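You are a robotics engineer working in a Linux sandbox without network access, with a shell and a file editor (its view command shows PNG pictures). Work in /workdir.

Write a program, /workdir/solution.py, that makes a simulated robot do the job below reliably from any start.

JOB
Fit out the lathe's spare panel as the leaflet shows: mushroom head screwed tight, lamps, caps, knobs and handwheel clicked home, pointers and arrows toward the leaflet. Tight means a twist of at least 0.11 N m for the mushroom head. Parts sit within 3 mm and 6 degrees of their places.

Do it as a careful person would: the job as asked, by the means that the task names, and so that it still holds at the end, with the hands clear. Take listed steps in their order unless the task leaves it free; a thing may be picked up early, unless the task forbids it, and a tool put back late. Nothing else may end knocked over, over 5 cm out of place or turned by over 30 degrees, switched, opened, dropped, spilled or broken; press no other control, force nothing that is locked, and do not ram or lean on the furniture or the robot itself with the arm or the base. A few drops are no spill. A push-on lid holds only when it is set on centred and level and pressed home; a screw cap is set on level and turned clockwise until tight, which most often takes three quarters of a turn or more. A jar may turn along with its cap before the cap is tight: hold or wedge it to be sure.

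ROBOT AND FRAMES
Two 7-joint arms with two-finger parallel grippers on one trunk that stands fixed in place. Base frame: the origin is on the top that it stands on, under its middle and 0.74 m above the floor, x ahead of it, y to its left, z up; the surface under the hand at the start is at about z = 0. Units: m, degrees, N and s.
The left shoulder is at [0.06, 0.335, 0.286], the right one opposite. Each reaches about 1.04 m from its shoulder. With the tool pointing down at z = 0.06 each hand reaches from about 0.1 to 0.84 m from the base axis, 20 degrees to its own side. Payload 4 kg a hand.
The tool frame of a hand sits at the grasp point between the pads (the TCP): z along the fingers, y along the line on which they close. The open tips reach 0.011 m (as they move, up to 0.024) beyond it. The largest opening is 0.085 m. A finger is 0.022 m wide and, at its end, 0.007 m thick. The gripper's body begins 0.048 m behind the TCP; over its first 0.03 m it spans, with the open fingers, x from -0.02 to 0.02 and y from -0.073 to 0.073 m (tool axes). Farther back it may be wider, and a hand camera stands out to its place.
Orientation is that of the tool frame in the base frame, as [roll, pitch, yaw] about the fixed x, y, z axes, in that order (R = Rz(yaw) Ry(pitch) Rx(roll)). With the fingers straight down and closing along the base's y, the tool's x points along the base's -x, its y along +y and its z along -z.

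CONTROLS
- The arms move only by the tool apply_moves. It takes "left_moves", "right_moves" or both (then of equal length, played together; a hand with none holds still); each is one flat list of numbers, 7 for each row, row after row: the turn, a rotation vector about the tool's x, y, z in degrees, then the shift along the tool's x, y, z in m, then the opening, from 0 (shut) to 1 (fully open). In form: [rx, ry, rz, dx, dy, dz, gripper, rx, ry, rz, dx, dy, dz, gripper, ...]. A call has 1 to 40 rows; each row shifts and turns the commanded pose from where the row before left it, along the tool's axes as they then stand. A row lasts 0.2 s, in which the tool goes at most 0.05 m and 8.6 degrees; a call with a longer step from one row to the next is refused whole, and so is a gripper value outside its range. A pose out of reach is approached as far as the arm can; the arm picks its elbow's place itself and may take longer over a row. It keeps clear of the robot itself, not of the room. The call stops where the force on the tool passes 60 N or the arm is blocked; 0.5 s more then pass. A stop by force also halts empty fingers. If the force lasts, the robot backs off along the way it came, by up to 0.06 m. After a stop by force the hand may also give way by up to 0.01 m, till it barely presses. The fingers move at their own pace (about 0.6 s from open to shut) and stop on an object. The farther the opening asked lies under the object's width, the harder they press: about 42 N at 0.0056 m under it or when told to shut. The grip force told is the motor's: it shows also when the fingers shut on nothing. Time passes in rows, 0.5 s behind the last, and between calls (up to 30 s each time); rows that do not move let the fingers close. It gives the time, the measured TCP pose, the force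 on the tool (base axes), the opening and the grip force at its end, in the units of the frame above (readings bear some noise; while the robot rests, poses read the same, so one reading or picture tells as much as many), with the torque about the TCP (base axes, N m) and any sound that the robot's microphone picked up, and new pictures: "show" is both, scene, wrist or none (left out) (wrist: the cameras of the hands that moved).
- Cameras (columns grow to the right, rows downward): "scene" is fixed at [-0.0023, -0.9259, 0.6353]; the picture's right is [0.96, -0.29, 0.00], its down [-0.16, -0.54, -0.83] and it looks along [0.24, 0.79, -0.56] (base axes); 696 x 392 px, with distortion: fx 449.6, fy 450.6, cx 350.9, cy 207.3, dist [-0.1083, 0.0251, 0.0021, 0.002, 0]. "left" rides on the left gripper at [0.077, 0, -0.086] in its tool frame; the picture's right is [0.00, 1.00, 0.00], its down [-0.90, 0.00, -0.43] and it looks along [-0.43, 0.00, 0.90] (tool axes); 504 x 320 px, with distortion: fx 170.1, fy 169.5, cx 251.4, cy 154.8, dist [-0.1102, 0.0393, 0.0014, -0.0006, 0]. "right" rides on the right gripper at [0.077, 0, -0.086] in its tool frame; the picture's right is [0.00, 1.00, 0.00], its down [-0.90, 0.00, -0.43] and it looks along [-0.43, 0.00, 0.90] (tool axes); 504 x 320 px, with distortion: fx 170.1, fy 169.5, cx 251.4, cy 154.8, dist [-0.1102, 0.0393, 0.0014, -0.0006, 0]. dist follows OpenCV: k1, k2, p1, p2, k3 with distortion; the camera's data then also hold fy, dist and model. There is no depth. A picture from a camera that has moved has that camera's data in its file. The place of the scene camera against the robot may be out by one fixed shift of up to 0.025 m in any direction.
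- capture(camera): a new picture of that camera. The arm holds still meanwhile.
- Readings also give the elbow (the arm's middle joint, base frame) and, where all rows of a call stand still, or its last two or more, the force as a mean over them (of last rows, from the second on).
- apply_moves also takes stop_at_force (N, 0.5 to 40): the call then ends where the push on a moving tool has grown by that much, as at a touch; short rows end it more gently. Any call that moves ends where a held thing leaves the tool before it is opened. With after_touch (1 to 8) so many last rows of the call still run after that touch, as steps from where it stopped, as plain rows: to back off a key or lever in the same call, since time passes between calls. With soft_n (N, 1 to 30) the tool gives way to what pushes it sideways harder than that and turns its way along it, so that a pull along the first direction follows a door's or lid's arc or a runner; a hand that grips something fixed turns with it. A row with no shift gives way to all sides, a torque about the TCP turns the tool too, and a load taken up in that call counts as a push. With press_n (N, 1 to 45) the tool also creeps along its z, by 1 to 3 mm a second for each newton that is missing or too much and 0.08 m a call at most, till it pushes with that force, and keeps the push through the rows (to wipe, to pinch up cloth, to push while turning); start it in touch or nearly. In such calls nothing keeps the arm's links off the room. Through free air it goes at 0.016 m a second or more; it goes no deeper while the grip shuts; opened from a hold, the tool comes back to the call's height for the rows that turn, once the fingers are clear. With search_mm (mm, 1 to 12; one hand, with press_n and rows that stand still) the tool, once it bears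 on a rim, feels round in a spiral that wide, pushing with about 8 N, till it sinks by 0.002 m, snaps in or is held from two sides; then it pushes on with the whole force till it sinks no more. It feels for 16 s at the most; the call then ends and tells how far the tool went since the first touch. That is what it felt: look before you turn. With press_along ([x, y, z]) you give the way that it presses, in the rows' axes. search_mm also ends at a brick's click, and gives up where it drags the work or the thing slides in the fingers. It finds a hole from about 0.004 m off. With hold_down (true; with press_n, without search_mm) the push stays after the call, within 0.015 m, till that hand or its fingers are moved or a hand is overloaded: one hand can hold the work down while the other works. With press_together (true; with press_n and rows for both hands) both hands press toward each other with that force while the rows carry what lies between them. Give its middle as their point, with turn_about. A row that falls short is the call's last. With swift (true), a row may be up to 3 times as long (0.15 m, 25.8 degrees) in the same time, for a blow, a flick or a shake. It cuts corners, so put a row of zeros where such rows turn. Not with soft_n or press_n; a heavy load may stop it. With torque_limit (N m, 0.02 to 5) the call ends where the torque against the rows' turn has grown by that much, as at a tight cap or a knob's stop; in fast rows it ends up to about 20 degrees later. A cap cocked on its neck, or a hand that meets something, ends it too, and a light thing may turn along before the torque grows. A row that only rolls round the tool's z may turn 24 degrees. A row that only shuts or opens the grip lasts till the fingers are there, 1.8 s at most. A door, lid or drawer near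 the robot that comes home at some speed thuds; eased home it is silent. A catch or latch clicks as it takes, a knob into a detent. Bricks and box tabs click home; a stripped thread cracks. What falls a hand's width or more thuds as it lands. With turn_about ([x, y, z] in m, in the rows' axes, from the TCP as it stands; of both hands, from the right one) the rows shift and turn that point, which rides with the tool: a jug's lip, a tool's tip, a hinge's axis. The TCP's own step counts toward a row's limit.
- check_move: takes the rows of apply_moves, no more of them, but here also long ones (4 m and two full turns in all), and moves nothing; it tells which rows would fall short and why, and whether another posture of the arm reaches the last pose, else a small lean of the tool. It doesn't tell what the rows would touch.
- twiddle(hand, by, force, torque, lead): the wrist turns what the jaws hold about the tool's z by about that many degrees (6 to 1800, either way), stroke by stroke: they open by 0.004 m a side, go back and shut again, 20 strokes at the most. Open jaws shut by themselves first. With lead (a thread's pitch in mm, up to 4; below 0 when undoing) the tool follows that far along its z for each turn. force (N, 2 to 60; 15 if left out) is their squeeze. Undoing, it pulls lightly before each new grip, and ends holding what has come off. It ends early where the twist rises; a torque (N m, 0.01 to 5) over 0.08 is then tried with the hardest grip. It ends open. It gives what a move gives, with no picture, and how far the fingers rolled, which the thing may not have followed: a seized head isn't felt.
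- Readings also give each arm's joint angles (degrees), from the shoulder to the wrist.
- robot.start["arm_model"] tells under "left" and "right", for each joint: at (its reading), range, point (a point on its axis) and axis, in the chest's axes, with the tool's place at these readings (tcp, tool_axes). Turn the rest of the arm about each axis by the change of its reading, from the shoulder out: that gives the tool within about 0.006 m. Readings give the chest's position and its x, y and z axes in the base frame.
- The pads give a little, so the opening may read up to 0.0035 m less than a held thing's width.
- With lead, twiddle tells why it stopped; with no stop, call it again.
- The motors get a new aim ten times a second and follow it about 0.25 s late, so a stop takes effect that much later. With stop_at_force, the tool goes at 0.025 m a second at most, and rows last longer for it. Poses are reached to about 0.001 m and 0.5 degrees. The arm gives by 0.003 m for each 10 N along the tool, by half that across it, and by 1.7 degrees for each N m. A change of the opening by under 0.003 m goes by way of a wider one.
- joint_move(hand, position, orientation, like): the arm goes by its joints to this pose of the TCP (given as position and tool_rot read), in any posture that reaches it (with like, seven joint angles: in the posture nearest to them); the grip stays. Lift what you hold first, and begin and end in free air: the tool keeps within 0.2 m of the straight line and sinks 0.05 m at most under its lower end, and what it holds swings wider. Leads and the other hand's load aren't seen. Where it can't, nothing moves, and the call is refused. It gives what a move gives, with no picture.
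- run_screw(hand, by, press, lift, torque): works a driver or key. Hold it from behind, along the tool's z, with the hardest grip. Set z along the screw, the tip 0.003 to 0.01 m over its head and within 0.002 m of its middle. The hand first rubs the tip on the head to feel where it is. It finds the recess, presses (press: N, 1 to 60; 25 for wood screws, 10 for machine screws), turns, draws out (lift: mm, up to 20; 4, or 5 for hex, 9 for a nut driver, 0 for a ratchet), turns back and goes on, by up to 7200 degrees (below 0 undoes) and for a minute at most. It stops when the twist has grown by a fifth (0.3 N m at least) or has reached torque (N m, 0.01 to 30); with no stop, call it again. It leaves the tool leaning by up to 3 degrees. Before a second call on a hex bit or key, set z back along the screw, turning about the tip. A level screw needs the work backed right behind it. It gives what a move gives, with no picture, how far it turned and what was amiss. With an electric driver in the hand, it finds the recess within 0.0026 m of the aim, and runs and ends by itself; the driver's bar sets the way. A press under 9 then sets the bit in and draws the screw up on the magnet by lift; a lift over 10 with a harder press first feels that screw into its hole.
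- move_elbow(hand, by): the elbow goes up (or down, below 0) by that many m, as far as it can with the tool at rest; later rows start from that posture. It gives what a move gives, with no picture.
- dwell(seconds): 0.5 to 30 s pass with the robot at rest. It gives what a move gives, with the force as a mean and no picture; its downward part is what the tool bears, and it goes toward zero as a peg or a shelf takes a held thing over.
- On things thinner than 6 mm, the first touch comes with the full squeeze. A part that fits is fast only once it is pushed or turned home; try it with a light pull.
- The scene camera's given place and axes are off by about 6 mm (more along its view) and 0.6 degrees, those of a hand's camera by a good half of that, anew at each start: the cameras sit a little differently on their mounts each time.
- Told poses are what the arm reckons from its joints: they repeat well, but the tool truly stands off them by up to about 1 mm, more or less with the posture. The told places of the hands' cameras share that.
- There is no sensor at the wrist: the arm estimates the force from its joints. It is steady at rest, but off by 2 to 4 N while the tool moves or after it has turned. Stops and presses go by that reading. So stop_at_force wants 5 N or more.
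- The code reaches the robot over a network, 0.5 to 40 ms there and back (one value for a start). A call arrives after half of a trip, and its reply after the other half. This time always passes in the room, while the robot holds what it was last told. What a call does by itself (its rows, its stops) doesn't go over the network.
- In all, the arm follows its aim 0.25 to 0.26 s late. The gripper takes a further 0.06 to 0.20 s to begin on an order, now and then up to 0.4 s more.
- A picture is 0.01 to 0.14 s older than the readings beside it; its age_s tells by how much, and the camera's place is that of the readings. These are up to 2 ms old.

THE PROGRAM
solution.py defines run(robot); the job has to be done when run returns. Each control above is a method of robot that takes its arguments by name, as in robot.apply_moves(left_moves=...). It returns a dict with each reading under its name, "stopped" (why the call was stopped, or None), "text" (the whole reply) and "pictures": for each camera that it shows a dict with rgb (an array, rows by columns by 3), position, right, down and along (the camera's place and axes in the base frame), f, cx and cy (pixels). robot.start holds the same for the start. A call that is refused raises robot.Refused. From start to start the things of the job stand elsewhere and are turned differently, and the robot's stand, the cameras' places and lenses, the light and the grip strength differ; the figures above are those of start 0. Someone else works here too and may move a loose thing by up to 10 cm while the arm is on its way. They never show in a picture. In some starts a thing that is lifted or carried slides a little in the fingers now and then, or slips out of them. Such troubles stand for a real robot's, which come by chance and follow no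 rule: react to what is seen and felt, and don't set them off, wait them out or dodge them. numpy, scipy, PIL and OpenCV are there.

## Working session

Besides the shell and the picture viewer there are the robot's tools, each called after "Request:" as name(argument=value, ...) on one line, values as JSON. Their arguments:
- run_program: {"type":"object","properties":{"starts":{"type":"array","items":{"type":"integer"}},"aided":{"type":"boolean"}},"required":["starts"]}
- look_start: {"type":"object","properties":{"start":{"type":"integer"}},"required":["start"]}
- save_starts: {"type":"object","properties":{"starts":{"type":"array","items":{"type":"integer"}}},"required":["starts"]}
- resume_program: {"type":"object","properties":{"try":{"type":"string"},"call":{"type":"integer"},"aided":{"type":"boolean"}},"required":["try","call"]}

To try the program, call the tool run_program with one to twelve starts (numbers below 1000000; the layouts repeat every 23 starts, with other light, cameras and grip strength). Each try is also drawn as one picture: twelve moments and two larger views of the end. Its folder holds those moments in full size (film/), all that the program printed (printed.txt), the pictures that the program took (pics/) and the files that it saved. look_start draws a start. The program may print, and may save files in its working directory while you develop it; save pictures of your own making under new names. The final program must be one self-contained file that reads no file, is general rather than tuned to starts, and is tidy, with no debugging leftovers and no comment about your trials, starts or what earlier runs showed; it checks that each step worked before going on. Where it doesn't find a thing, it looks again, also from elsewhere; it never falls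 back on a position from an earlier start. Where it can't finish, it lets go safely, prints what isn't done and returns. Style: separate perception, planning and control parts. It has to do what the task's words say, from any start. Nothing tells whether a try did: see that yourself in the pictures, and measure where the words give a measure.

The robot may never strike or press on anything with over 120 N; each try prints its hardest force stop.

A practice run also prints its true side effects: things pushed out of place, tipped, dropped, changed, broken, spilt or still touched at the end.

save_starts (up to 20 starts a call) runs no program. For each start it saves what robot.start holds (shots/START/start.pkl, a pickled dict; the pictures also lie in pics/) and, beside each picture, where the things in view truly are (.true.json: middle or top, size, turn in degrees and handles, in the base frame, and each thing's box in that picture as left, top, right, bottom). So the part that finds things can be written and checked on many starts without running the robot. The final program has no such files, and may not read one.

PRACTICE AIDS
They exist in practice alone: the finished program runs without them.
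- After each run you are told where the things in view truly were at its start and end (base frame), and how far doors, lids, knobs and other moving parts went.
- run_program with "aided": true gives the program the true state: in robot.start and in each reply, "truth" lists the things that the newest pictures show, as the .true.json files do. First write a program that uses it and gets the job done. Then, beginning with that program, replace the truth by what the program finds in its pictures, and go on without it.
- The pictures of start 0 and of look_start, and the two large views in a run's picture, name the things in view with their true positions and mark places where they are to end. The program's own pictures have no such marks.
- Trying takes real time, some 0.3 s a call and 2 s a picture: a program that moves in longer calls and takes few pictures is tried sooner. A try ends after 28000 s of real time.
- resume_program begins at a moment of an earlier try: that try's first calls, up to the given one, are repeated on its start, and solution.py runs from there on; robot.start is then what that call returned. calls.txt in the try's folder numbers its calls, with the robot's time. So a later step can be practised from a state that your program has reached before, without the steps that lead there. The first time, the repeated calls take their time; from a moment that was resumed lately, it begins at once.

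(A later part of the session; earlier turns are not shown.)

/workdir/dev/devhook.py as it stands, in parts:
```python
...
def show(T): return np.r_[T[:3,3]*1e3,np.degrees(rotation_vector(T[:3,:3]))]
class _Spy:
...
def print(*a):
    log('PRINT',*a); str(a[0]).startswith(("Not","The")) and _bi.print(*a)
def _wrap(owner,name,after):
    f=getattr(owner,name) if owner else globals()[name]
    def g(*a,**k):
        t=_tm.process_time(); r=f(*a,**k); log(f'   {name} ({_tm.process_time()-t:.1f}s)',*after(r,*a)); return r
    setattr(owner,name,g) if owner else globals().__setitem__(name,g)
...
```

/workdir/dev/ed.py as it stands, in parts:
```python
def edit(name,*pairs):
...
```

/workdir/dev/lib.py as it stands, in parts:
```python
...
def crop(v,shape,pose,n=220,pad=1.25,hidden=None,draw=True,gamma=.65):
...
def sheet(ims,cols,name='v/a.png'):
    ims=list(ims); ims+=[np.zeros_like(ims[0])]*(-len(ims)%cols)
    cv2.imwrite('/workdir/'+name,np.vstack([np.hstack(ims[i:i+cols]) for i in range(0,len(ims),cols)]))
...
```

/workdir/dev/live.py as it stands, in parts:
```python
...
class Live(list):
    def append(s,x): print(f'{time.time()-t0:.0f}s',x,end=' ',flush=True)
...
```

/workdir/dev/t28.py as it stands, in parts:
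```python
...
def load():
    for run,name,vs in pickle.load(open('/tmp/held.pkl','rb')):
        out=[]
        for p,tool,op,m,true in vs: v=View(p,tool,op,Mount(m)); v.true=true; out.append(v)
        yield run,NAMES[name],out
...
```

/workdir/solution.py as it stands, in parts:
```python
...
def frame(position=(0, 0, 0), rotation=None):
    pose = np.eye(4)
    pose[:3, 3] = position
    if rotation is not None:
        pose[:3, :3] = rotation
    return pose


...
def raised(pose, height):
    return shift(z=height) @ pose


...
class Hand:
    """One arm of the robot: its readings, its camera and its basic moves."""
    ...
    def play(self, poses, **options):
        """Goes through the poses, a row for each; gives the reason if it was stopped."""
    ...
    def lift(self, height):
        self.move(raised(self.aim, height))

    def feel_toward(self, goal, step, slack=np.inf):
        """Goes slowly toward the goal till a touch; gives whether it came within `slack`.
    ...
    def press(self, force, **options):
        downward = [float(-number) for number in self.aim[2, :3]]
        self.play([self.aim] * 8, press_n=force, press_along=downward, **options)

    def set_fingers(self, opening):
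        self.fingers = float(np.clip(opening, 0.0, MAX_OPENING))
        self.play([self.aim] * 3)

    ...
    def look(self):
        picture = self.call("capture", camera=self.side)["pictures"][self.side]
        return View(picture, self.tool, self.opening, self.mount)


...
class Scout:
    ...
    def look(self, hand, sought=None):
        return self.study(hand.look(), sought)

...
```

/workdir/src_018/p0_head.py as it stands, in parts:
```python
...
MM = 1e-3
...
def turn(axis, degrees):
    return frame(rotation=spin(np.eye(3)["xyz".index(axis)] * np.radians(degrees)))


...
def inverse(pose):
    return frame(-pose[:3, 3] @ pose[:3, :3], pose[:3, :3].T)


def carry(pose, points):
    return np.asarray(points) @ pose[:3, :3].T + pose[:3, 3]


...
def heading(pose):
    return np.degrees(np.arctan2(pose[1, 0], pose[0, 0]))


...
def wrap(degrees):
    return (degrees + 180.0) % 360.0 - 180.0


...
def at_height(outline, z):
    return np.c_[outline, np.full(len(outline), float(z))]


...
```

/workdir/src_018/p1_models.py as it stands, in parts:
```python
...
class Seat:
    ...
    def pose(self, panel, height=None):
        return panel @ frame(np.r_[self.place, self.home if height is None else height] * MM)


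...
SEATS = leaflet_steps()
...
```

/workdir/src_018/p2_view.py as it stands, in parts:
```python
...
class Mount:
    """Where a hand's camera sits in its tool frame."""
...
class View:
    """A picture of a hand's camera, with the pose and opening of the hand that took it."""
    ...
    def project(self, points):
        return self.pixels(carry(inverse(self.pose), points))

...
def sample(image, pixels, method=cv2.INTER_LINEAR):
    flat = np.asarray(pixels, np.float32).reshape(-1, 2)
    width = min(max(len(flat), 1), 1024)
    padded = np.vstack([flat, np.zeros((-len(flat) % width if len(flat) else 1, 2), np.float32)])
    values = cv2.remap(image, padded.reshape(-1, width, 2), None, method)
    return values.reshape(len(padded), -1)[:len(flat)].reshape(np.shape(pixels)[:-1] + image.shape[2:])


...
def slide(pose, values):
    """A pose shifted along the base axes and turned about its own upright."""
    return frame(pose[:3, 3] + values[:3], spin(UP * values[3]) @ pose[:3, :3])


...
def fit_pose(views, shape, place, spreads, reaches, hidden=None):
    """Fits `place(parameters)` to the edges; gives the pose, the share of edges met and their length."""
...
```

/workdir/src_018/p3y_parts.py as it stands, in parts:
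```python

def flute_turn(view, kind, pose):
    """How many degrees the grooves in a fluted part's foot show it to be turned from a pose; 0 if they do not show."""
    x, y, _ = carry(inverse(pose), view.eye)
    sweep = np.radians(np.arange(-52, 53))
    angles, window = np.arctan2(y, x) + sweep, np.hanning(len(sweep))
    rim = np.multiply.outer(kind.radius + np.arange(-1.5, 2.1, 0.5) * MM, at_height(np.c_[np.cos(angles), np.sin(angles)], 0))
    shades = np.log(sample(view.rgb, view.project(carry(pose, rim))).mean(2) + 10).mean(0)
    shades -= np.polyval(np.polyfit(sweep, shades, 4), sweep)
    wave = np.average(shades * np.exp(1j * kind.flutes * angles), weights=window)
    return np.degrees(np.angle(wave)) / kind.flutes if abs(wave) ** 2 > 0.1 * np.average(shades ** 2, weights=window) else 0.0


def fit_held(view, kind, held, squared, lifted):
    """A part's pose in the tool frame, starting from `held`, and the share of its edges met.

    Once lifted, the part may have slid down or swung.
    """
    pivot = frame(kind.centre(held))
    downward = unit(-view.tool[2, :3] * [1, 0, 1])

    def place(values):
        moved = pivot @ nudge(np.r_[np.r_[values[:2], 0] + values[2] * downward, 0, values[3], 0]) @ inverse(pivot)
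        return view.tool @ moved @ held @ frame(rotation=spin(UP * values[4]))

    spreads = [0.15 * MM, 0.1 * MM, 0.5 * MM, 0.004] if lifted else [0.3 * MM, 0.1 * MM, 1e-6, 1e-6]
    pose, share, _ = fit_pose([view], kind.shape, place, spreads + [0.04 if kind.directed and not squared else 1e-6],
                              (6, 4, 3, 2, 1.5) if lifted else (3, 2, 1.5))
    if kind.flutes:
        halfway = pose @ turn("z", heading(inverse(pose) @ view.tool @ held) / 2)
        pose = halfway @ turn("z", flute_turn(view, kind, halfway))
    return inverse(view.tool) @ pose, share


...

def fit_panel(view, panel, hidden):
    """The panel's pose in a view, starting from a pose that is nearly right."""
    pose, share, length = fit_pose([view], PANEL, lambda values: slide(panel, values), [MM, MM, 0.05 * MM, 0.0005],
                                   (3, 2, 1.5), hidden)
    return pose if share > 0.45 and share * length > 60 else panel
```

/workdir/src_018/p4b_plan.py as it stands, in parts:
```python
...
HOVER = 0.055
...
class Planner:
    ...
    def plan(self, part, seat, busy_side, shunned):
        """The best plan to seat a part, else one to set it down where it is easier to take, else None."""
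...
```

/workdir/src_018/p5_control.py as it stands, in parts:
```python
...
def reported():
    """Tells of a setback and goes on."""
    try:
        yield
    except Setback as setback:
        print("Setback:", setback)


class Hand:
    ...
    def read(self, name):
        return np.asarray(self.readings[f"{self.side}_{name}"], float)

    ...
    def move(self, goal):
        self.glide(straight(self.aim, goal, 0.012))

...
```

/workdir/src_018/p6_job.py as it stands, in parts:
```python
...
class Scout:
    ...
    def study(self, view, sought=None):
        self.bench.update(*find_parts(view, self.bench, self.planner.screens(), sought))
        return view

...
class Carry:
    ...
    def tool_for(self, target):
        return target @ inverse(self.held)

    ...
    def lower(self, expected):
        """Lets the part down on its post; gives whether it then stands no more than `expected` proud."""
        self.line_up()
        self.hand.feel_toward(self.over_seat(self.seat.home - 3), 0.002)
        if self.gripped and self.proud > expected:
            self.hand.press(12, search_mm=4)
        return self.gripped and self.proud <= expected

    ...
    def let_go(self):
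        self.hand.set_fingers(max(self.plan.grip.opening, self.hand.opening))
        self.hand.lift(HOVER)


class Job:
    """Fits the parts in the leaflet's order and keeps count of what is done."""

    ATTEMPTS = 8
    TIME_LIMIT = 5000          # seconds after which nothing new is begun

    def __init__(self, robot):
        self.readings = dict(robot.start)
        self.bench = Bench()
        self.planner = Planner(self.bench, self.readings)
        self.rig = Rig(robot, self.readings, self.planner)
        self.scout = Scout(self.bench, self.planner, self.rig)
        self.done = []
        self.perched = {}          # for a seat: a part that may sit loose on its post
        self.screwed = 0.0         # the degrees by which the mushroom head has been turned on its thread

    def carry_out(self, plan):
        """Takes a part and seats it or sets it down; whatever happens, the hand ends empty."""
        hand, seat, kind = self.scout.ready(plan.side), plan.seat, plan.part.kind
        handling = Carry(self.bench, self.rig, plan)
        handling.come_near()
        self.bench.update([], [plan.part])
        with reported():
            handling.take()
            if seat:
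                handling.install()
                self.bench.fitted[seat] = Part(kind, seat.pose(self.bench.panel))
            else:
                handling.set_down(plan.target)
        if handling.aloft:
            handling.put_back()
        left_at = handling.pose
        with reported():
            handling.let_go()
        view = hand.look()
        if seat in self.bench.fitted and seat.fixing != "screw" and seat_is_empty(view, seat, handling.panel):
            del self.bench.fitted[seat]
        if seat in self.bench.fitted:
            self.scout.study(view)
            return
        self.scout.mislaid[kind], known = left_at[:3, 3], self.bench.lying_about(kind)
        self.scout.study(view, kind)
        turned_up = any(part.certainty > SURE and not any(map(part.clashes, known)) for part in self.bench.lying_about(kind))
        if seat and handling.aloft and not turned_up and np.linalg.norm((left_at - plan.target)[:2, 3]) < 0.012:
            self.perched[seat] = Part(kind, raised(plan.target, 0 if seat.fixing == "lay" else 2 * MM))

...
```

```bash
cd /workdir && cat > dev/t35.py <<'E'
from dev.lib import *
import re
# slides in the fingers between consecutive held views, and the tilt of seated parts
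n=0
for p in sorted(glob.glob('/workdir/runs/01[2-79]_*')+glob.glob('/workdir/runs/02*')):
    run=os.path.basename(p)
    if run=='017_start115' or not os.path.exists(p+'/views.pkl'): continue
    f=open(p+'/views.pkl','rb'); V=[]
    while True:
        try: d=pickle.load(f); d.pop('pic'); V.append(d)
        except Exception: break
    prev=None; seated={}
    for i,v in enumerate(V):
        h=[t for t in v['truth'] or [] if np.linalg.norm(t['centre']-v['tool'][:3,3])<.04 and (abs(min(t['size'][:2])-v['opening'])<.004 or 'knob' in t['name'] and abs(v['opening']-.012)<.003)]
        for t in v['truth'] or []:
            if t['centre'][2]>.048 and not (h and t is h[0]) and np.linalg.norm(t['centre']-v['tool'][:3,3])>.05: seated[t['name'],tuple(np.round(t['centre'][:2],2))]=t['tilt']
        if not h: prev=None; continue
        t=h[0]; cur=(t['name'],carry(inverse(v['tool']),t['centre'])*1e3,wrap(t['yaw']-heading(v['tool']@turn('z',90))),t['tilt'])
        if prev and prev[0]==cur[0]:
            n+=1
            if np.linalg.norm(cur[1]-prev[1])>3.2 or abs(wrap(cur[2]-prev[2]))>2.5 or abs(cur[3]-prev[3])>2.5: print(run,i,cur[0],cur[1]-prev[1],'yaw',round(wrap(cur[2]-prev[2])),'tilt',prev[3],cur[3])
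        prev=cur
    bad={k[0]:x for k,x in seated.items() if x>=2}
    if bad: print(run,'SEATED TILT',bad)
print(n)
E
python3 -m dev.t35
```

```text
012_start1 63 mode knob [0.18 0.56 4.11] yaw -1 tilt 0 1
012_start10 33 pilot lamp [-0.05  0.37  1.3 ] yaw 3 tilt 0 0
012_start7 19 scale ring [ 0.37  0.29 -0.3 ] yaw 0 tilt 0 3
013_start31 SEATED TILT {'pilot lamp': 3}
013_start35 24 scale ring [ 0.22 -0.41  0.06] yaw 3 tilt 0 1
013_start37 SEATED TILT {'pilot lamp': 2}
013_start39 29 mushroom head [-0.91  0.07  0.18] yaw -3 tilt 0 0
013_start39 49 button cap [-0.36  0.53 -1.06] yaw 4 tilt 0 3
013_start39 73 handwheel [-0.07 -0.12 -0.1 ] yaw -5 tilt 0 0
015_start47 22 stop collar [ 0.43 -0.92  2.26] yaw 0 tilt 0 4
015_start47 31 mushroom head [-0.5   0.23 -0.16] yaw -86 tilt 0 90
015_start47 39 mushroom head [ 0.69  0.09 -0.77] yaw 69 tilt 90 0
015_start47 51 pilot lamp [-0.29 -0.28  0.53] yaw -34 tilt 0 90
015_start47 69 pilot lamp [ 0.05 -0.17  0.15] yaw 30 tilt 90 25
015_start47 76 pilot lamp [ 0.06  0.45 -1.09] yaw 33 tilt 90 25
015_start47 93 pilot lamp [0.62 0.67 0.12] yaw 27 tilt 90 6
015_start47 104 button cap [-0.28 -0.54  0.17] yaw 81 tilt 0 90
015_start47 111 button cap [ 0.17  0.43 -0.17] yaw 3 tilt 90 90
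015_start47 137 button cap [-0.26  0.3  -1.01] yaw -69 tilt 89 1
015_start47 147 button cap [-1.2   0.91  0.32] yaw 8 tilt 0 90
015_start47 154 button cap [-0.21  0.82  0.69] yaw -9 tilt 90 0
015_start47 164 jog key cap [0.73 0.07 0.55] yaw 100 tilt 0 90
015_start47 170 jog key cap [-0.35  0.45 -0.46] yaw 106 tilt 90 1
015_start47 186 reset key cap [-0.06  1.16  0.89] yaw -70 tilt 180 90
015_start47 198 reset key cap [-1.16 -0.51  0.33] yaw 0 tilt 180 90
015_start47 204 reset key cap [-0.44  0.45 -0.51] yaw -1 tilt 90 1
015_start47 221 mode knob [-0.27 -0.64  3.9 ] yaw 0 tilt 0 1
015_start47 239 handwheel [-1.12  0.24  0.09] yaw -3 tilt 0 3
015_start55 29 mushroom head [ 0.35  0.15 -0.18] yaw -60 tilt 0 90
015_start55 38 mushroom head [ 0.54  0.31 -0.51] yaw 73 tilt 90 1
015_start55 50 pilot lamp [ 0.35 -0.96  0.01] yaw -17 tilt 0 90
015_start55 65 pilot lamp [-0.32  0.39 -0.62] yaw 29 tilt 90 24
015_start55 72 pilot lamp [-0.24  0.22  0.53] yaw 31 tilt 90 25
015_start55 83 pilot lamp [ 0.5   0.8  -0.64] yaw 33 tilt 90 25
015_start55 90 pilot lamp [0.06 0.11 0.22] yaw 30 tilt 90 25
015_start55 97 pilot lamp [ 0.43  0.45 -0.15] yaw 33 tilt 89 23
015_start55 104 pilot lamp [-0.53  0.34  0.62] yaw 32 tilt 89 1
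015_start55 114 button cap [ 0.43 -0.59 -0.02] yaw 50 tilt 1 90
015_start55 121 button cap [-0.89 -0.6  -0.  ] yaw -49 tilt 90 1
015_start55 132 button cap [-1.03 -0.12 -0.49] yaw -35 tilt 0 90
015_start55 140 button cap [ 0.26 -0.12  0.03] yaw -23 tilt 90 150
015_start55 209 jog key cap [0.39 0.28 0.21] yaw 108 tilt 0 90
015_start55 216 jog key cap [ 0.88 -0.21  0.31] yaw 117 tilt 90 2
015_start55 248 handwheel [ 0.11 -0.68 -0.01] yaw -9 tilt 0 90
015_start57 27 mushroom head [-0.17  0.5   0.26] yaw -49 tilt 0 90
015_start57 37 mushroom head [-0.56  0.47  0.53] yaw 67 tilt 90 1
015_start57 49 pilot lamp [ 0.37 -0.46  0.23] yaw 79 tilt 1 90
015_start61 24 mushroom head [ 0.39 -0.78  0.27] yaw -61 tilt 0 90
015_start61 31 mushroom head [ 0.13  0.35 -0.73] yaw 70 tilt 90 1
015_start61 44 pilot lamp [-0.    1.52  0.14] yaw 20 tilt 1 90
015_start61 60 pilot lamp [ 0.05 -0.26 -0.22] yaw -40 tilt 90 4
015_start61 70 button cap [ 0.54 -0.6  -0.46] yaw 2 tilt 0 90
015_start61 76 button cap [0.59 0.27 0.64] yaw 14 tilt 90 150
015_start61 82 button cap [-0.65  0.05  0.07] yaw 80 tilt 180 90
015_start61 88 button cap [0.3  0.41 0.51] yaw 83 tilt 90 0
015_start61 99 button cap [-0.31  0.53 -0.31] yaw 25 tilt 0 90
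015_start61 106 button cap [-0.22 -0.49  0.23] yaw -22 tilt 90 0
015_start61 116 jog key cap [ 1.37 -1.16 -0.01] yaw -171 tilt 0 90
015_start61 122 jog key cap [-1.29  0.77 -0.01] yaw 17 tilt 90 1
015_start61 133 reset key cap [0.35 0.27 1.04] yaw -38 tilt 0 90
015_start61 140 reset key cap [-0.41 -1.4   0.73] yaw 88 tilt 90 2
015_start61 167 handwheel [-0.25  0.7   0.18] yaw -49 tilt 0 90
015_start61 175 handwheel [-0.18 -0.25  0.95] yaw 32 tilt 90 0
016_start100 25 stop collar [-0.25 -1.76  5.19] yaw -3 tilt 0 1
016_start100 50 pilot lamp [0.5  0.58 0.03] yaw 52 tilt 90 2
016_start100 65 button cap [-0.49 -0.62 -3.3 ] yaw 0 tilt 0 0
016_start100 87 feed knob [ 0.01 -1.31  3.  ] yaw 0 tilt 0 1
016_start101 57 jog key cap [-1.12 -0.13 -0.73] yaw -1 tilt 90 30
016_start104 22 stop collar [ 0.2  -0.49  0.5 ] yaw 5 tilt 0 0
016_start104 26 scale ring [-0.7   0.47  0.2 ] yaw 5 tilt 0 0
016_start104 61 mode knob [-0.89  0.44  5.  ] yaw 0 tilt 1 2
016_start105 14 stop collar [ 0.1   0.34 -0.2 ] yaw 6 tilt 0 0
016_start105 49 jog key cap [0.79 0.39 3.62] yaw 0 tilt 0 1
016_start110 100 handwheel [-1.3  -3.12  1.12] yaw 0 tilt 0 1
017_start112 84 feed knob [-1.82  0.29  4.17] yaw 0 tilt 0 1
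017_start112 SEATED TILT {'pilot lamp': 2}
017_start118 58 jog key cap [ 2.04 -0.3   3.5 ] yaw 0 tilt 0 0
017_start118 67 mode knob [-0.99 -1.71  4.1 ] yaw 0 tilt 1 1
017_start120 49 button cap [ 0.08 -0.84 -0.12] yaw 3 tilt 0 1
017_start120 61 mode knob [-3.04  0.15  2.27] yaw 3 tilt 0 5
017_start120 SEATED TILT {'pilot lamp': 2}
017_start122 SEATED TILT {'pilot lamp': 2}
652
```

```bash
cd /workdir && tail -14 runs/017_start116/calls.txt | cut -c1-140; cat dev/e7.py | head -40
```

```text
387 896.6 s apply_moves
388 898.7 s apply_moves
389 900.6 s apply_moves
390 902.7 s apply_moves
391 902.7 s capture
392 903.2 s check_move
393 905.7 s apply_moves
394 908.0 s joint_move
395 910.1 s joint_move
396 910.2 s check_move
397 918.8 s apply_moves
398 919.9 s apply_moves
399 922.1 s joint_move
400 924.2 s joint_move
DOWN=turn('x',180)
def run(robot):
    robot=_Spy(robot); rd=dict(robot.start); H={s:Hand(robot,s,rd) for s in HANDS}
    D=lambda x,y,z,a:frame((x,y,z))@turn('z',a)@DOWN
    L,R=H['left'],H['right']
    def tr(): log([(t['centre'],t['yaw'],t['tilt'],t['foot_top_z']) for t in robot.truth if 'mush' in t['name']])
    P=lambda a:D(.3287,-.0919,.0915,a)
    L.move(P(-10)); L.set_fingers(0); L.look(); tr()
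    for a in list(range(-25,-101,-15))+list(range(-104,-200,-4)):
        L.move(P(a),rest=3); log('   Mz',a,L.readings['left_moment'], L.readings.get('left_mean moment'))
        if a%20==0: L.look(); tr()
    L.set_fingers(.052); L.look(); tr()
    log(L.readings['text'])
```

```bash
cd /workdir && cat > dev/e8.py <<'E'
def run(robot):
    robot=_Spy(robot); rd=dict(robot.start); L=Hand(robot,'left',rd); L.fingers=0
    def tr(tag):
        L.look(); _bi.print(tag,[(np.round(np.array(t['centre'])*1e3,1).tolist(),t['yaw'],t['tilt']) for t in robot.truth if 'wheel' in t['name']],round(heading(L.tool),1),rd['left_moment'],rd['left_contact_force'],L.heard)
    tr('start')
    L.feel_toward(raised(L.aim,-0.017),0.002); tr('touch')
    L.press(14); tr('press')
    c=frame([t['centre'] for t in robot.truth if 'wheel' in t['name']][0]); a0=L.aim
    for a in (-2,-4,-6,-8):
        s=L.play([c@turn('z',a)@inverse(c)@a0]*4); tr(f'turn {a} {s}')
    L.set_fingers(.062); tr('open')
    L.lift(.05); tr('up')
E
cat src/p*.py dev/devhook.py dev/e8.py > solution.py
```

```text
(no output)
```

Request:
resume_program(try="017_start116", call=386, aided=true)

```text
start 116: the program ran to its end; ended at 908 s after 17 calls; force stops 0; side effects: none; picture: runs/019_start116/film.png
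truly, at the start (base frame, m): stop collar middle [0.115, -0.016, 0.005], turned -100.0 degrees; scale ring middle [0.492, -0.305, 0.005], turned -175.0 degrees; mushroom head middle [0.347, 0.35, 0.014], turned 67.0 degrees; pilot lamp middle [0.111, 0.228, 0.011], turned -147.0 degrees; button cap middle [0.455, 0.268, 0.015], turned -64.0 degrees; pilot lamp middle [0.157, 0.327, 0.011], turned -146.0 degrees; button cap middle [0.317, 0.427, 0.015], turned -18.0 degrees; mode knob middle [0.112, -0.173, 0.013], turned -124.0 degrees; feed knob middle [0.383, -0.287, 0.013], turned -33.0 degrees; jog key cap middle [0.401, -0.174, 0.008], turned 120.0 degrees; reset key cap middle [0.232, -0.222, 0.008], turned -117.0 degrees; handwheel middle [0.212, -0.427, 0.015], turned -21.0 degrees; leaflet middle [0.544, 0.014, 0.133], turned -86.0 degrees; notebook middle [0.62, 0.5, 0.007], turned -96.0 degrees
truly, at the end (base frame, m): stop collar middle [0.329, 0.109, 0.05], turned -143.0 degrees; scale ring middle [0.275, -0.105, 0.05], turned -125.0 degrees; mushroom head middle [0.329, 0.108, 0.073], turned 27.0 degrees; button cap middle [0.25, 0.112, 0.062], turned -24.0 degrees; button cap middle [0.25, 0.056, 0.062], turned -98.0 degrees; mode knob middle [0.331, 0.032, 0.062], turned -90.0 degrees; feed knob middle [0.331, -0.036, 0.062], turned -90.0 degrees; jog key cap middle [0.25, 0.004, 0.056], turned -90.0 degrees; reset key cap middle [0.25, -0.042, 0.056], turned -90.0 degrees; handwheel middle [0.275, -0.105, 0.072], turned -94.0 degrees; leaflet middle [0.544, 0.014, 0.133], turned -86.0 degrees
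start [([275.0, -105.0, 86.0], -86.0, 0)] -163.4 [-0.62, -0.06, 0.11] [-0.2, 0.5, 0.5] 
touch [([275.0, -105.0, 72.0], -86.0, 0)] -163.4 [-0.08, 0.08, 0.0] [0.5, 1.5, -1.1] snap
press [([275.0, -105.0, 72.0], -86.0, 0)] -163.5 [-0.04, 0.15, 0.0] [-0.5, 5.8, 13.9] snap
turn -2 None [([275.0, -105.0, 72.0], -88.0, 0)] -165.4 [-0.19, 0.14, 0.1] [-0.5, 5.1, 11.2] snap
turn -4 None [([275.0, -105.0, 72.0], -89.0, 0)] -167.3 [-0.19, 0.13, 0.16] [-0.6, 4.4, 11.6] snap
turn -6 None [([275.0, -105.0, 72.0], -92.0, 0)] -169.5 [-0.25, 0.17, 0.17] [-2.0, 6.7, 12.6] snap
turn -8 None [([275.0, -105.0, 72.0], -94.0, 0)] -171.6 [-0.36, 0.22, 0.12] [-1.7, 6.0, 11.8] snap
open [([275.0, -105.0, 72.0], -94.0, 0)] -171.5 [-0.33, 0.13, 0.07] [0.5, 1.0, -0.4] snap
up [([275.0, -105.0, 72.0], -94.0, 0)] -171.5 [-0.14, 0.08, -0.06] [0.0, 0.5, -0.9] snap
```

```bash
cd /workdir && cat src/p*.py > solution.py && cat src/p3x_chart.py | sed -n 1,220p
```

```text
LIKELY, SURE = 1.25, 1.55


def blur(image, sigma):
    return cv2.GaussianBlur(np.float32(image), (0, 0), sigma)


def grow(mask, pixels):
    kernel = cv2.getStructuringElement(cv2.MORPH_ELLIPSE, (2 * pixels + 1,) * 2)
    return cv2.dilate(np.uint8(mask), kernel) > 0


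class Chart(View):
    """A view redrawn as if its camera looked straight down, with the colours of what lies on the bench."""

    FOCAL, HALF = 190.0, 260
    TONES = {"red": (0.1, 0.4), "green": (0.1, 0.2), "blue": (0.17, 0.32), "yellow": (0.1, 0.4)}

    def __init__(self, view, bench, screens, level=0.0):
        span = np.arange(-self.HALF, self.HALF + 1) / self.FOCAL
        rays = np.stack(np.broadcast_arrays(span[None, :], -span[:, None], -1.0), -1)
        source = view.project(view.eye + rays)
        picture = {"rgb": sample(view.rgb, source, cv2.INTER_CUBIC).clip(0, 255), "f": self.FOCAL,
                   "cx": self.HALF + 0.5, "cy": self.HALF + 0.5}
        super().__init__(picture, frame(view.eye) @ DOWN, 0.0, Mount(np.eye(4)))
        self.in_sight = ((sample(view.open_sky, source) > 0) & (view.depth(view.eye + rays) > 0.3)
                         & (np.hypot(rays[..., 0], rays[..., 1]) < span[-3]))
        self.level, self.screens = level, [solid for solid in screens if solid.high[2] > level + MM]
        self.clear = (self.in_sight & self.silhouette([bench.area(level).corners])
                      & ~grow(self.silhouette([solid.corners for solid in self.screens]), 3))
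        self.colours = self.tell_colours() if np.count_nonzero(self.clear) > 500 else {}
        self.layers = {name: np.float32(np.dstack([colour * self.clear, self.clear])) for name, colour in self.colours.items()}

    def sees(self, points):
        seen = sample(np.uint8(self.in_sight), self.project(points), cv2.INTER_NEAREST) > 0
        return seen & ~screened(points, self.eye, self.screens, 1.5 * MM)

    def silhouette(self, hulls):
        """The pixels that some convex bodies, given by their corners, take up."""
        mask = np.zeros(self.rgb.shape[:2], np.uint8)
        ceiling = self.eye[2] - 0.03
        for corners in hulls:
            below, above = corners[corners[:, 2] <= ceiling], corners[corners[:, 2] > ceiling][:, None]
            cut = below + (above - below) * ((ceiling - below[:, 2:]) / (above[..., 2:] - below[:, 2:]))
            if len(below):
                pixels = self.project(np.vstack([below, cut.reshape(-1, 3)]))
                cv2.fillConvexPoly(mask, cv2.convexHull(np.int32(np.round(pixels * 16))), 1, shift=4)
        return mask > 0

    def outline_of(self, parts):
        return self.silhouette([carry(part.pose, solid) for part in parts for solid in part.kind.shape.solids])

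    def point(self, pixel, height):
        """The point at a height that shows at a pixel."""
        return carry(self.pose, np.r_[(pixel - self.centre) / self.focal, 1] * (self.eye[2] - height))

    def detail(self, image, scale, size):
        """An image less its local median; differences up to 127 / `scale` are told."""
        levels = np.uint8(np.clip(128.5 + scale * image * self.clear, 0, 255))
        return image - (cv2.medianBlur(levels, size) - np.float32(128)) / scale

    def tell_colours(self):
        """For each colour of part, how much each pixel looks like it; the surface serves as the white card."""
        relative = blur(self.rgb, 0.8) / np.median(self.rgb[self.clear], axis=0)
        logs, tones = np.log(relative + 0.03), hues(relative)
        colours = {name: ramp(tones[name], *span) for name, span in self.TONES.items()}
        plain = ramp(np.max(list(tones.values()), axis=0), 0.35, 0.2)
        cold, light = blur(logs[..., 2] - logs[..., 0], 0.8), logs.mean(2)
        colours["grey"], colours["white"] = (self.greys_on_panel if self.level else self.greys_on_bench)(plain, cold, light)
        return {name: np.float32(colour) for name, colour in colours.items()}

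    def greys_on_bench(self, plain, cold, light):
        """Grey and white parts are colder in hue than the bench, which their shadows are not."""
        bare = self.clear & (np.abs(cold) < 0.04) & (plain > 0.5)
        cold, light = (image - blur(image * bare, 12) / (blur(bare, 12) + 0.01) for image in (cold, light))
        spot = self.detail(light, 100, 25)
        grey = plain * np.max([ramp(cold, 0.035, 0.095), ramp(light, -0.7, -1.2), ramp(light, 0.25, 0.4)], axis=0)
        pale = ramp(cold, 0.008, 0.045) + ramp(spot, 0.04, 0.2) + 0.5 * ramp(spot, -0.06, -0.2)
        larger_parts = grow(~grow((cold < 0.13) & (plain > 0.5) & (light > -1), 4), 8)
        return grey, np.minimum(pale, 1) * ~larger_parts

    def greys_on_panel(self, plain, cold, light):
        """The panel is bluish and glossy, so the parts are told from its shade close by."""
        cold, light = self.detail(cold, 300, 101), self.detail(light, 60, 101)
        return np.maximum(ramp(cold, -0.03, -0.09), ramp(np.abs(light), 0.25, 0.5)) * np.sqrt(plain), ramp(light, 0.15, 0.45)

    def seeds(self, kind, taken):
        """Pixels outside `taken` at which a patch of the kind's colour and size stands out."""
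        radius = self.FOCAL * min(kind.radius, 0.03) / (self.eye[2] - self.level - kind.height / 2)
        free = np.float32(self.clear & ~taken)
        layers = cv2.pyrDown(np.dstack([self.colours[kind.colour] * free, free]))
        inner, outer = (blur(layers, k * radius / 2) for k in (0.55, 1.5))
        contrast = inner[..., 0] / (inner[..., 1] + 0.1) - outer[..., 0] / (outer[..., 1] + 0.1)
        return 2 * peaks_of(contrast * (inner[..., 1] > 0.35), int(radius / 2) + 3, 0.1)[:8, ::-1]

    def shifted(self, kind, pose, pixels):
        centre = kind.centre(pose)
        return frame(self.point(self.project(centre) + pixels, centre[2]) - centre) @ pose

    def patch(self, kind, pose, offsets=np.zeros((1, 2))):
        """For each offset: how much more of the kind's colour lies inside its outline than around it, and the share in sight."""
        hulls = [self.project(carry(pose, solid)) for solid in kind.shape.solids]
        low, high = np.vstack(hulls).min(0) - 6, np.vstack(hulls).max(0) + 6
        spots = grid(*np.linspace(low, high, 22).T)[..., :2].reshape(-1, 2)
        outside = np.min([(spots @ sides[:, :2].T + sides[:, 2]).max(1) for sides in (ConvexHull(h).equations for h in hulls)], axis=0)
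        inner, outer = (sample(self.layers[kind.colour], spots[chosen] + offsets[:, None]).sum(1)
                        for chosen in (outside < 0, (outside > 2) & (outside < 6)))
        return inner[:, 0] / (inner[:, 1] + 1) - outer[:, 0] / (outer[:, 1] + 1), inner[:, 1] / (np.sum(outside < 0) + 1)

    def settle(self, kind, pose):
        """The pose shifted onto the nearest patch of the kind's colour, with a score for the match."""
        steps = np.linspace(-1, 1, 9) * (3 + 0.5 * self.FOCAL * kind.radius / self.eye[2])
        offsets = grid(steps, steps)[..., :2].reshape(-1, 2)
        contrast, seen = self.patch(kind, pose, offsets)
        scores = contrast * (0.8 * ramp(seen, 0, 0.6) + 0.2 * seen)
        return scores.max(), self.shifted(kind, pose, offsets[np.argmax(scores)])

    def scan(self, kind, pose):
        """The pose shifted to where its edges meet most contrast, with that contrast."""
        edges = Edges(self, kind.shape, pose)
        offsets = grid(np.arange(-4.0, 5), np.arange(-4.0, 5))[..., :2].reshape(-1, 1, 2)
        across, down = (sample(slope, edges.pixels + offsets) for slope in self.slopes)
        inward = -(across * edges.normals[:, :1] + down * edges.normals[:, 1:])
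        scores = credit(edge_strength(inward, edges.tints)) @ edges.lengths / (edges.lengths.sum() + 10)
        scores += self.patch(kind, pose, offsets[:, 0])[0] / 2
        pose = self.shifted(kind, pose, offsets[np.argmax(scores), 0])
        return scores.max() + 0.4 * self.print_score(kind, pose), pose

    def print_score(self, kind, pose):
        """How well the print that faces the camera matches; middling where there is none to be seen."""
        for face in kind.shape.prints:
            points = carry(pose, face.points)
            seen = self.sees(points)
            if face.faces(pose, self.eye) and seen.mean() > 0.6:
                shades = np.log(sample(self.rgb, self.project(points[seen])) + 10) @ face.tint
                (spread, shared), (_, own) = np.cov(shades, face.pattern[seen])
                return shared / np.sqrt((spread + 0.03 ** 2) * own)
        return 0.35

    def guesses(self, kind, seed, rest):
        """The poses in which a part of the kind, turned to rest on one of its sides, may lie at a seed."""
        settled = []
        for yaw in range(0, 360 if kind.directed or 1 < lean(rest) < 179 else 1, 12):
            pose = kind.rested(turn("z", yaw) @ rest, self.level)
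            centre = kind.centre(pose)
            settled.append(self.settle(kind, frame(self.point(seed, centre[2]) - centre) @ pose))
        least = max(max(score for score, _ in settled) - 0.12, 0.2 if kind is LAMP else 0.45)
        scores, poses = zip(*(self.scan(kind, pose) if score > least else (0.0, None) for score, pose in settled))
        return [poses[index] for (index,) in peaks_of(np.array(scores), 3, 0.85 * max(scores))[:3]]

    def lacks(self, part):
        """Whether the chart shows that a part no longer lies where it was seen."""
        (contrast,), (seen,) = self.patch(part.kind, part.pose)
        near = np.linalg.norm(part.centre - self.eye) < (0.25 if part.kind is LAMP else 0.35)
        return part.level == self.level and near and seen > 0.6 and contrast < (0.15 if part.kind is LAMP else 0.4)


def rate(charts, kind, guess):
    """The part whose pose fits the edges near a guess, with a certainty from its colour, edges and print."""
    middle = frame(kind.centre(guess))
    tipped = 1 < lean(guess) < 179

    def place(values):
        swung = middle @ nudge(np.r_[values[:2], 0, 0, 0, values[2]]) @ inverse(middle) @ guess @ turn("z", values[3])
        return kind.rested(swung, charts[0].level)

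    spreads = [2 * MM, 2 * MM, 0.15 if kind.directed or tipped else 1e-6, 10 if tipped and kind.directed and not kind.square else 1e-6]
    pose, share, _ = fit_pose(charts, kind.shape, place, spreads, (2 + 60 * kind.radius, 2, 1.5))
    contrasts, seen = np.hstack([chart.patch(kind, pose) for chart in charts])
    marks = [chart.print_score(kind, pose) for chart in charts]
    contrast, mark = np.average([contrasts, marks], axis=1, weights=seen + 0.01)
    evidence = max(contrast + share + 0.7 * mark, 1.9 * min(contrast, 0.8) + 0.1 * share if kind is LAMP and not tipped else 0)
    far = min(np.linalg.norm(kind.centre(pose) - chart.eye) for chart in charts)
    doubt = 0.3 * (1 - seen.max()) + 0.4 * ramp(far, 0.28, 0.36) + 0.12 * (lean(guess) > 1)
    return Part(kind, pose, evidence * ramp(seen.max(), 0.0, 0.75) - doubt, far)


def charts_of(views, levels, bench, screens):
    charts = [Chart(view, bench, screens, level) for view in views for level in levels]
    return [chart for chart in charts if chart.colours]


def find_parts(view, bench, screens, sought=None):
    """The parts that a view shows anew or from nearer than before, and the known parts that it shows to be gone.

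    A part of the kind that is sought may also have fallen over, or onto the panel.
    """
    chosen, gone = [], []
    for chart in charts_of([view], (0.0, PANEL_TOP) if sought else (0.0,), bench, screens):
        gone += filter(chart.lacks, bench.loose)
        settled = [part for part in bench.loose if part not in gone
                   and part.seen_from < np.linalg.norm(part.centre - view.eye) + 0.02 and part.certainty > SURE]
        found = []
        for kinds, fallen in (([sought] if chart.level else KINDS, False), ([sought] if sought else [], True)):
            taken = grow(chart.outline_of(settled + [part for part in found if part.certainty > SURE + 0.2]), 3)
            found += [rate([chart], kind, guess) for kind in kinds for seed in chart.seeds(kind, taken)
                      for rest in (kind.tumbles if fallen else [np.eye(4)]) for guess in chart.guesses(kind, seed, rest)]
        taken = chart.outline_of(settled)
        for part in sorted(found, key=lambda part: (part.kind is LAMP) - part.certainty):
            outline = chart.outline_of([part])
            if part.certainty > LIKELY and grow(taken, 2)[outline].mean() < 0.4:
                chosen.append(part)
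                taken |= outline
    return chosen, gone


def identify(views, suspect, bench, screens):
    """The part, in whatever pose, that best explains what the views show in a suspect's place; None if none does."""
    charts = charts_of(views, [suspect.level], bench, screens)
    options = [(kind, np.eye(4)) for kind in KINDS if kind.colour == suspect.kind.colour]
    options += [(suspect.kind, rest) for rest in suspect.kind.tumbles]
    found = [rate(charts, kind, guess) for chart in charts for kind, rest in options
             for guess in chart.guesses(kind, chart.project(suspect.centre), rest)]
    return max((part for part in found if part.certainty > LIKELY), key=lambda part: part.certainty, default=None)
```

```bash
cd /workdir && cat > dev/t36.py <<'E'
from dev.lib import *
import re
if not os.path.exists('/tmp/seated.pkl'):
    rows=[]
    for p in sorted(glob.glob('/workdir/runs/01[2-7]_*')+glob.glob('/workdir/runs/02*')):
        run=os.path.basename(p)
        if run=='017_start115' or not os.path.exists(p+'/end.pkl'): continue
        L=open(p+'/log.txt').read().split('\n')
        if not any('SEATED' in l for l in L): continue
        f=open(p+'/views.pkl','rb'); V=[]
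        while True:
            try: V.append(pickle.load(f))
            except Exception: break
        e=pickle.load(open(p+'/end.pkl','rb'))
        for n,l in enumerate(L):
            if 'SEATED' in l and any(w in l for w in('handwheel','knob')):
                label=' '.join(l.split()[1:-2])
                i=[int(x.split()[2]) for x in L[:n] if re.match(r'#\d+ view',x)][-1]
                rows.append((run,label,V[i],e['mounts'][V[i]['side']][1]))
    pickle.dump(rows,open('/tmp/seated.pkl','wb'))
def load():
    for run,label,d,panel in pickle.load(open('/tmp/seated.pkl','rb')):
        seat=next(s for s in SEATS if s.label==label); v=View(d['pic'],d['tool'],d['opening'],Mount(d['mount']))
        t=next((t for t in d['truth'] if t['name']==label.lower()),None)
        if t is not None: yield run,seat,v,panel,wrap(t['yaw']-heading(panel))
if __name__=='__main__':
    import collections; S=collections.defaultdict(list); ims=[]
    for run,seat,v,panel,true in load():
        r=[]
        for e in (-6,0,6):
            p0=seat.pose(panel)@turn('z',true+e)
            p,share,_=fit_pose([v],seat.kind.shape,lambda x:slide(p0,x),[.7*MM,.7*MM,.5*MM,.1],(4,3,2,1.5))
            r.append(wrap(heading(p)-heading(panel)-true))
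        if seat.kind.flutes:
            p0=p@turn('z',-r[-1]); r.append(flute_turn(v,seat.kind,p0))
        S[seat.label,v.opening>.035].append(r)
        if v.opening>.035 and (len(ims)<12 or 'knob' in seat.label): ims.append(crop(v,seat.kind.shape,p,n=170))
    for k,x in S.items(): x=np.array(x); print(k,len(x)); print(x.T.round(1))
    sheet(ims,7)
E
python3 -m dev.t36
```

```text
('MODE knob', True) 3
[[-1.7 -1.   0.6]
 [-1.6 -1.   0.6]
 [-1.5 -1.   0.7]]
('FEED knob', False) 19
[[-1.6 -0.9 -0.3 -0.7 -0.  -0.2 -1.  -2.8  1.4  0.5 -0.8 -2.6 -0.6 -1.9 -0.1  0.   0.6  0.4 -1.5]
 [-1.5 -0.7 -0.2 -0.4  0.  -0.2 -0.9 -2.8  1.4  0.5 -0.7 -2.4 -0.5 -1.8 -0.1  0.1  0.7  0.4 -1.5]
 [-1.4 -0.6 -0.1 -0.3  0.4 -0.1 -0.9 -2.7  1.4  0.6 -0.7 -2.3 -0.4 -1.8 -0.   0.2  0.7  0.5 -1.4]]
('handwheel', True) 23
[[ 2.3  0.6  0.5  0.5 -1.5 -0.6 -0.6 -2.5  1.  -3.   0.4 -1.5  0.8  4.3  2.3  0.4  1.2 -0.4  0.7 -1.8  0.3  1.4 -0.2]
 [ 2.9  0.7  0.5  0.6 -0.8 -0.5 -0.6 -2.4  1.  -2.9  0.8 -1.4  0.9  4.4  2.3  0.4  1.3 -0.1  1.3 -1.7  0.4  1.5 -0.2]
 [ 3.   0.8  0.5  0.6 -0.6 -0.3 -0.6 -2.3  1.3 -2.9  0.9 -1.3  1.   5.1  2.5  0.6  1.4 -0.1  1.2 -1.6  0.4  1.6 -0.1]
 [ 0.3  0.5  0.2  0.7  0.9  0.   0.  -0.4  0.4 -0.4  0.4  0.  -0.3  0.5  0.   0.5 -0.3  0.2 -0.4  0.   0.1  0.5 -0. ]]
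('MODE knob', False) 20
[[ 0.9  0.1 -0.1 -0.5  0.4 -0.1  1.4 -1.  -0.1  0.   1.4  1.6  1.3  1.5  1.7  0.9 -0.6 -0.4  0.1 -0.2]
 [ 1.   0.1 -0.1 -0.4  0.5  0.   1.4 -0.9 -0.1  0.1  1.4  1.6  1.3  1.6  1.8  0.9 -0.5 -0.3  0.2 -0.1]
 [ 1.   0.2 -0.  -0.4  0.4 -0.   1.4 -0.9 -0.   0.2  1.5  1.6  1.3  1.6  1.9  0.9 -0.4 -0.3  0.2 -0.1]]
('FEED knob', True) 4
[[-1.7 -0.1 -1.5 -1.6]
 [-1.4 -0.1 -1.5 -1.5]
 [-1.3 -0.  -1.4 -1.6]]
```

```bash
cd /workdir && cat dev/ed.py && python3 - <<'E'
from dev.ed import edit
edit('p3y',
('''def flute_turn(view, kind, pose):
    """How many degrees the grooves in a fluted part's foot show it to be turned from a pose; 0 if they do not show."""
    x, y, _ = carry(inverse(pose), view.eye)
''','''def matched_to_flutes(view, kind, fitted, expected):
    """A part's fitted pose, turned to match the grooves in its foot if it has any.

    The grooves repeat, so the match is sought halfway between the fitted turn and the expected one.
    """
    if not kind.flutes:
        return fitted
    pose = fitted @ turn("z", heading(inverse(fitted) @ expected) / 2)
    x, y, _ = carry(inverse(pose), view.eye)
'''),
('''    rim = np.multiply.outer(kind.radius + np.arange(-1.5, 2.1, 0.5) * MM, at_height(np.c_[np.cos(angles), np.sin(angles)], 0))
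''','''    radii = kind.radius + np.arange(-1.5, 2.1, 0.5) * MM
    rim = np.multiply.outer(radii, at_height(np.c_[np.cos(angles), np.sin(angles)], 0))
'''),
('''    return np.degrees(np.angle(wave)) / kind.flutes if abs(wave) ** 2 > 0.1 * np.average(shades ** 2, weights=window) else 0.0
''','''    plain = abs(wave) ** 2 > 0.1 * np.average(shades ** 2, weights=window)
    return pose @ turn("z", np.degrees(np.angle(wave)) / kind.flutes) if plain else pose
'''),
('''    if kind.flutes:
        halfway = pose @ turn("z", heading(inverse(pose) @ view.tool @ held) / 2)
        pose = halfway @ turn("z", flute_turn(view, kind, halfway))
    return inverse(view.tool) @ pose, share
''','''    return inverse(view.tool) @ matched_to_flutes(view, kind, pose, view.tool @ held), share
'''),
('''def fit_panel(view''','''def seated_turn(view, seat, panel):
    """By how many degrees a view shows a seated part to be turned from its place; 0 if it shows too little."""
    place = seat.pose(panel)
    pose, share, length = fit_pose([view], seat.kind.shape, lambda values: slide(place, values),
                                   [0.7 * MM, 0.7 * MM, 0.5 * MM, 0.1], (4, 3, 2, 1.5))
    if share * length < 40:
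        return 0.0
    return heading(inverse(place) @ matched_to_flutes(view, seat.kind, pose, place))


def fit_panel(view'''))
edit('p6',
('''        self.hand.lift(HOVER)


class Job''','''        self.hand.lift(HOVER)

    def true_up(self, view):
        """Turns the seated part straight if it stands askew, as a round one may after turning between the pads."""
        hand, place = self.hand, self.seat.pose(self.panel)
        for _ in range(2 if self.kind.directed and not self.plan.grip.hold.squares else 0):
            askew = seated_turn(view, self.seat, self.panel)
            if not 3 < abs(askew) < 15:
                break
            poses = [self.tool_for(place @ turn("z", share * askew)) for share in np.linspace(0.5, -0.5, 6)]
            with reported():
                hand.move(raised(poses[0], 0.025))
                if hand.feel_toward(poses[0], 0.004, slack=2.5 * MM):
                    hand.set_fingers(0)
                    hand.play(poses + poses[-1:] * 2, torque_limit=0.4)
            self.let_go()
            view = hand.look()


class Job'''),
('''            self.scout.study(view)
            return
''','''            self.scout.study(view)
            handling.true_up(view)
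            return
'''))
E
cat >> dev/devhook.py <<'E'
_wrap(None,'seated_turn',lambda r,v,s,p:(s.label,round(r,1)))
E
python3 - <<'E'
from dev.t36 import *
import collections
S=collections.defaultdict(list)
for run,seat,v,panel,true in load():
    if v.opening<.035: continue
    r=[]
    for e in (-8,0,8):
        P=seat.pose(panel); pan=P@turn('z',true+e)@inverse(P)@panel
        r.append(seated_turn(v,seat,pan)+e)
    S[seat.label].append(r)
for k,x in S.items(): print(k); print(np.array(x).T.round(1))
E
grep -n "===== MODE\|SEATED MODE" -B1 -A3 runs/017_start120/log.txt | cut -c1-100; cat dev/live.py | head -40
```

```text
def edit(name,*pairs):
    import glob
    p=glob.glob(f'/workdir/src/{name}*')+glob.glob(f'/workdir/dev/{name}*'); p=p[0]; s=open(p).read()
    for pair in pairs:
        if len(pair)==2:
            a,b=pair; assert s.count(a)==1,(name,s.count(a),a); s=s.replace(a,b)
        else:
            a,e,b=pair; assert s.count(a)==1,(name,s.count(a),a); i=s.index(a); j=s.index(e,i+len(a)) if e else len(s); s=s[:i]+b+s[j:]
    open(p,'w').write(s)
MODE knob
[[-1.8 -1.   0.6]
 [-1.6 -1.   0.6]
 [-1.4 -1.   0.7]]
handwheel
[[ 0.3  0.4  0.2  0.6  0.9 -4.3  0.1 -0.4  0.4 -0.3  0.4 -4.8 -0.3  0.6 -2.9  0.4 -0.3  0.1 -0.4 -4.9  0.1  0.4  0. ]
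 [ 0.3  0.5  0.2  0.6  0.9 -0.2  0.  -0.4  0.4 -0.3  0.4 -0.7 -0.3  0.6  1.2  0.5 -0.3  0.2 -0.4 -0.8  0.1  0.5 -0. ]
 [ 0.3  0.5  0.2  0.7  1.   3.8  0.  -0.4  0.4 -0.3  0.4  3.4 -0.3  0.6  5.3  0.5 -0.3  0.2 -0.4  3.2  0.1  0.5 -0. ]]
FEED knob
[[-1.5 -0.2 -1.5 -1.7]
 [-1.4 -0.1 -1.5 -1.5]
 [-1.3  0.  -1.4 -1.4]]
364-   find_parts (0.3s) [] gone []
365:   plan (3.5s) ===== MODE knob [ 180. -344.    0.    0.    0.   45.] ('left', 34, -10, 0, 7, 0.0
366-#315 702.5 apply r n10  [249.7 -42.6 199.8] [179.9, 0.1, 90.0] F [-0.98, 0.39, 1.79] Mz 0.06 w 3
367-#316 704.6 joint r n0 {'position': [0.242, -0.054, 0.181], 'orientation': [-178.809, 4.868, 91.0
368-#317 706.7 joint r n0 {'position': [0.249, -0.042, 0.2], 'orientation': [180.0, -0.0, 90.0], 'li
--
375-   find_parts (1.9s) ['mode knob [ 180. -343.   13.] h48 l0 c2.10 d0.17', 'handwheel [ 290. -289
376:   plan (2.8s) ===== MODE knob [ 180. -343.    0.    0.    0.   48.] ('left', 34, -10, 0, 7, 0.0
377-#326 741.6 apply l n3  [ 197.  -262.6   74.1] [-179.9, 0.1, -50.1] F [-0.17, -1.11, -0.85] Mz -0
378-#328 745.6 apply l n17  [ 182.7 -341.6   81.8] [179.7, 10.1, 28.6] F [-0.94, -1.29, -0.77] Mz 0.
379-#329 747.1 apply l n5  [ 182.7 -341.6   62.3] [179.8, 10.0, 28.6] F [-0.78, -1.24, -0.91] Mz 0.1
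--
400-#345 view 63 left  
401:   SEATED MODE knob 0.74 245
402-   find_parts (0.2s) [] gone []
403-   plan (0.1s) ===== FEED knob [ 127. -165.    0.    0.    0.   38.] ('left', 12, 0, 0, 7, 0.0, 
404-#347 780.1 apply l n17  [143.8 -82.9  75.2] [179.9, -0.1, -50.0] F [-0.18, 1.92, -3.06] Mz 0.17 
import sys,time,re
import dev.mock as M
src=open('/workdir/dev/mock.py').read().replace("f=Fake(i,seed); out=[]","f=Fake(i,seed); out=Live()").split("if __name__")[0]
t0=time.time()
class Live(list):
    def append(s,x): print(f'{time.time()-t0:.0f}s',x,end=' ',flush=True)
exec(src); trial(int(sys.argv[2]),int(sys.argv[1]))
```

```bash
cd /workdir && python3 - <<'E'
from dev.t36 import *
ims=[]
for run,seat,view,panel,true in load():
    kind=seat.kind
    if not kind.flutes: continue
    place=seat.pose(panel)@turn('z',true)
    pose,_,_=fit_pose([view], seat.kind.shape, lambda values: slide(place, values),[0.7 * MM, 0.7 * MM, 0.5 * MM, 1e-6], (4, 3, 2, 1.5))
    x, y, _ = carry(inverse(pose), view.eye)
    sweep = np.radians(np.arange(-52, 53))
    angles, window = np.arctan2(y, x) + sweep, np.hanning(len(sweep))
    radii = kind.radius + np.arange(-1.5, 2.1, 0.5) * MM
    rim = np.multiply.outer(radii, at_height(np.c_[np.cos(angles), np.sin(angles)], 0))
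    shades = np.log(sample(view.rgb, view.project(carry(pose, rim))).mean(2) + 10).mean(0)
    shades -= np.polyval(np.polyfit(sweep, shades, 4), sweep)
    wave = np.average(shades * np.exp(1j * kind.flutes * angles), weights=window)
    others=[abs(np.average(shades * np.exp(1j * k * angles), weights=window)) for k in (14,16,32,34,38)]
    print(run,round(abs(wave),3),round(abs(wave) ** 2 / np.average(shades ** 2, weights=window),2),round(abs(wave)/np.mean(others),1),round(np.degrees(np.angle(wave)) / kind.flutes,1))
    ims.append(crop(view,kind.shape,pose,n=150,draw=False))
sheet(ims,8)
E
```

```text
016_start100 0.042 0.4 7.0 0.5
016_start101 0.037 0.4 9.1 0.4
016_start102 0.085 0.45 13.6 0.1
016_start103 0.084 0.26 8.3 0.5
016_start104 0.079 0.46 16.4 1.0
016_start105 0.016 0.02 2.8 -0.2
016_start106 0.038 0.3 6.5 -0.1
016_start107 0.094 0.4 6.2 -0.4
016_start108 0.056 0.42 8.5 0.6
016_start109 0.067 0.43 16.7 -0.4
016_start110 0.072 0.44 6.6 0.4
016_start111 0.023 0.05 5.1 0.4
017_start108 0.066 0.33 6.7 -0.2
017_start112 0.044 0.34 4.6 0.5
017_start113 0.041 0.04 5.3 0.3
017_start114 0.035 0.35 7.4 0.3
017_start116 0.027 0.29 4.5 -0.2
017_start117 0.051 0.39 5.0 0.2
017_start118 0.06 0.47 19.5 -0.4
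017_start119 0.021 0.04 1.4 -2.3
017_start120 0.035 0.29 3.6 -0.0
017_start121 0.045 0.44 6.9 0.3
017_start122 0.038 0.12 5.4 -0.0
```

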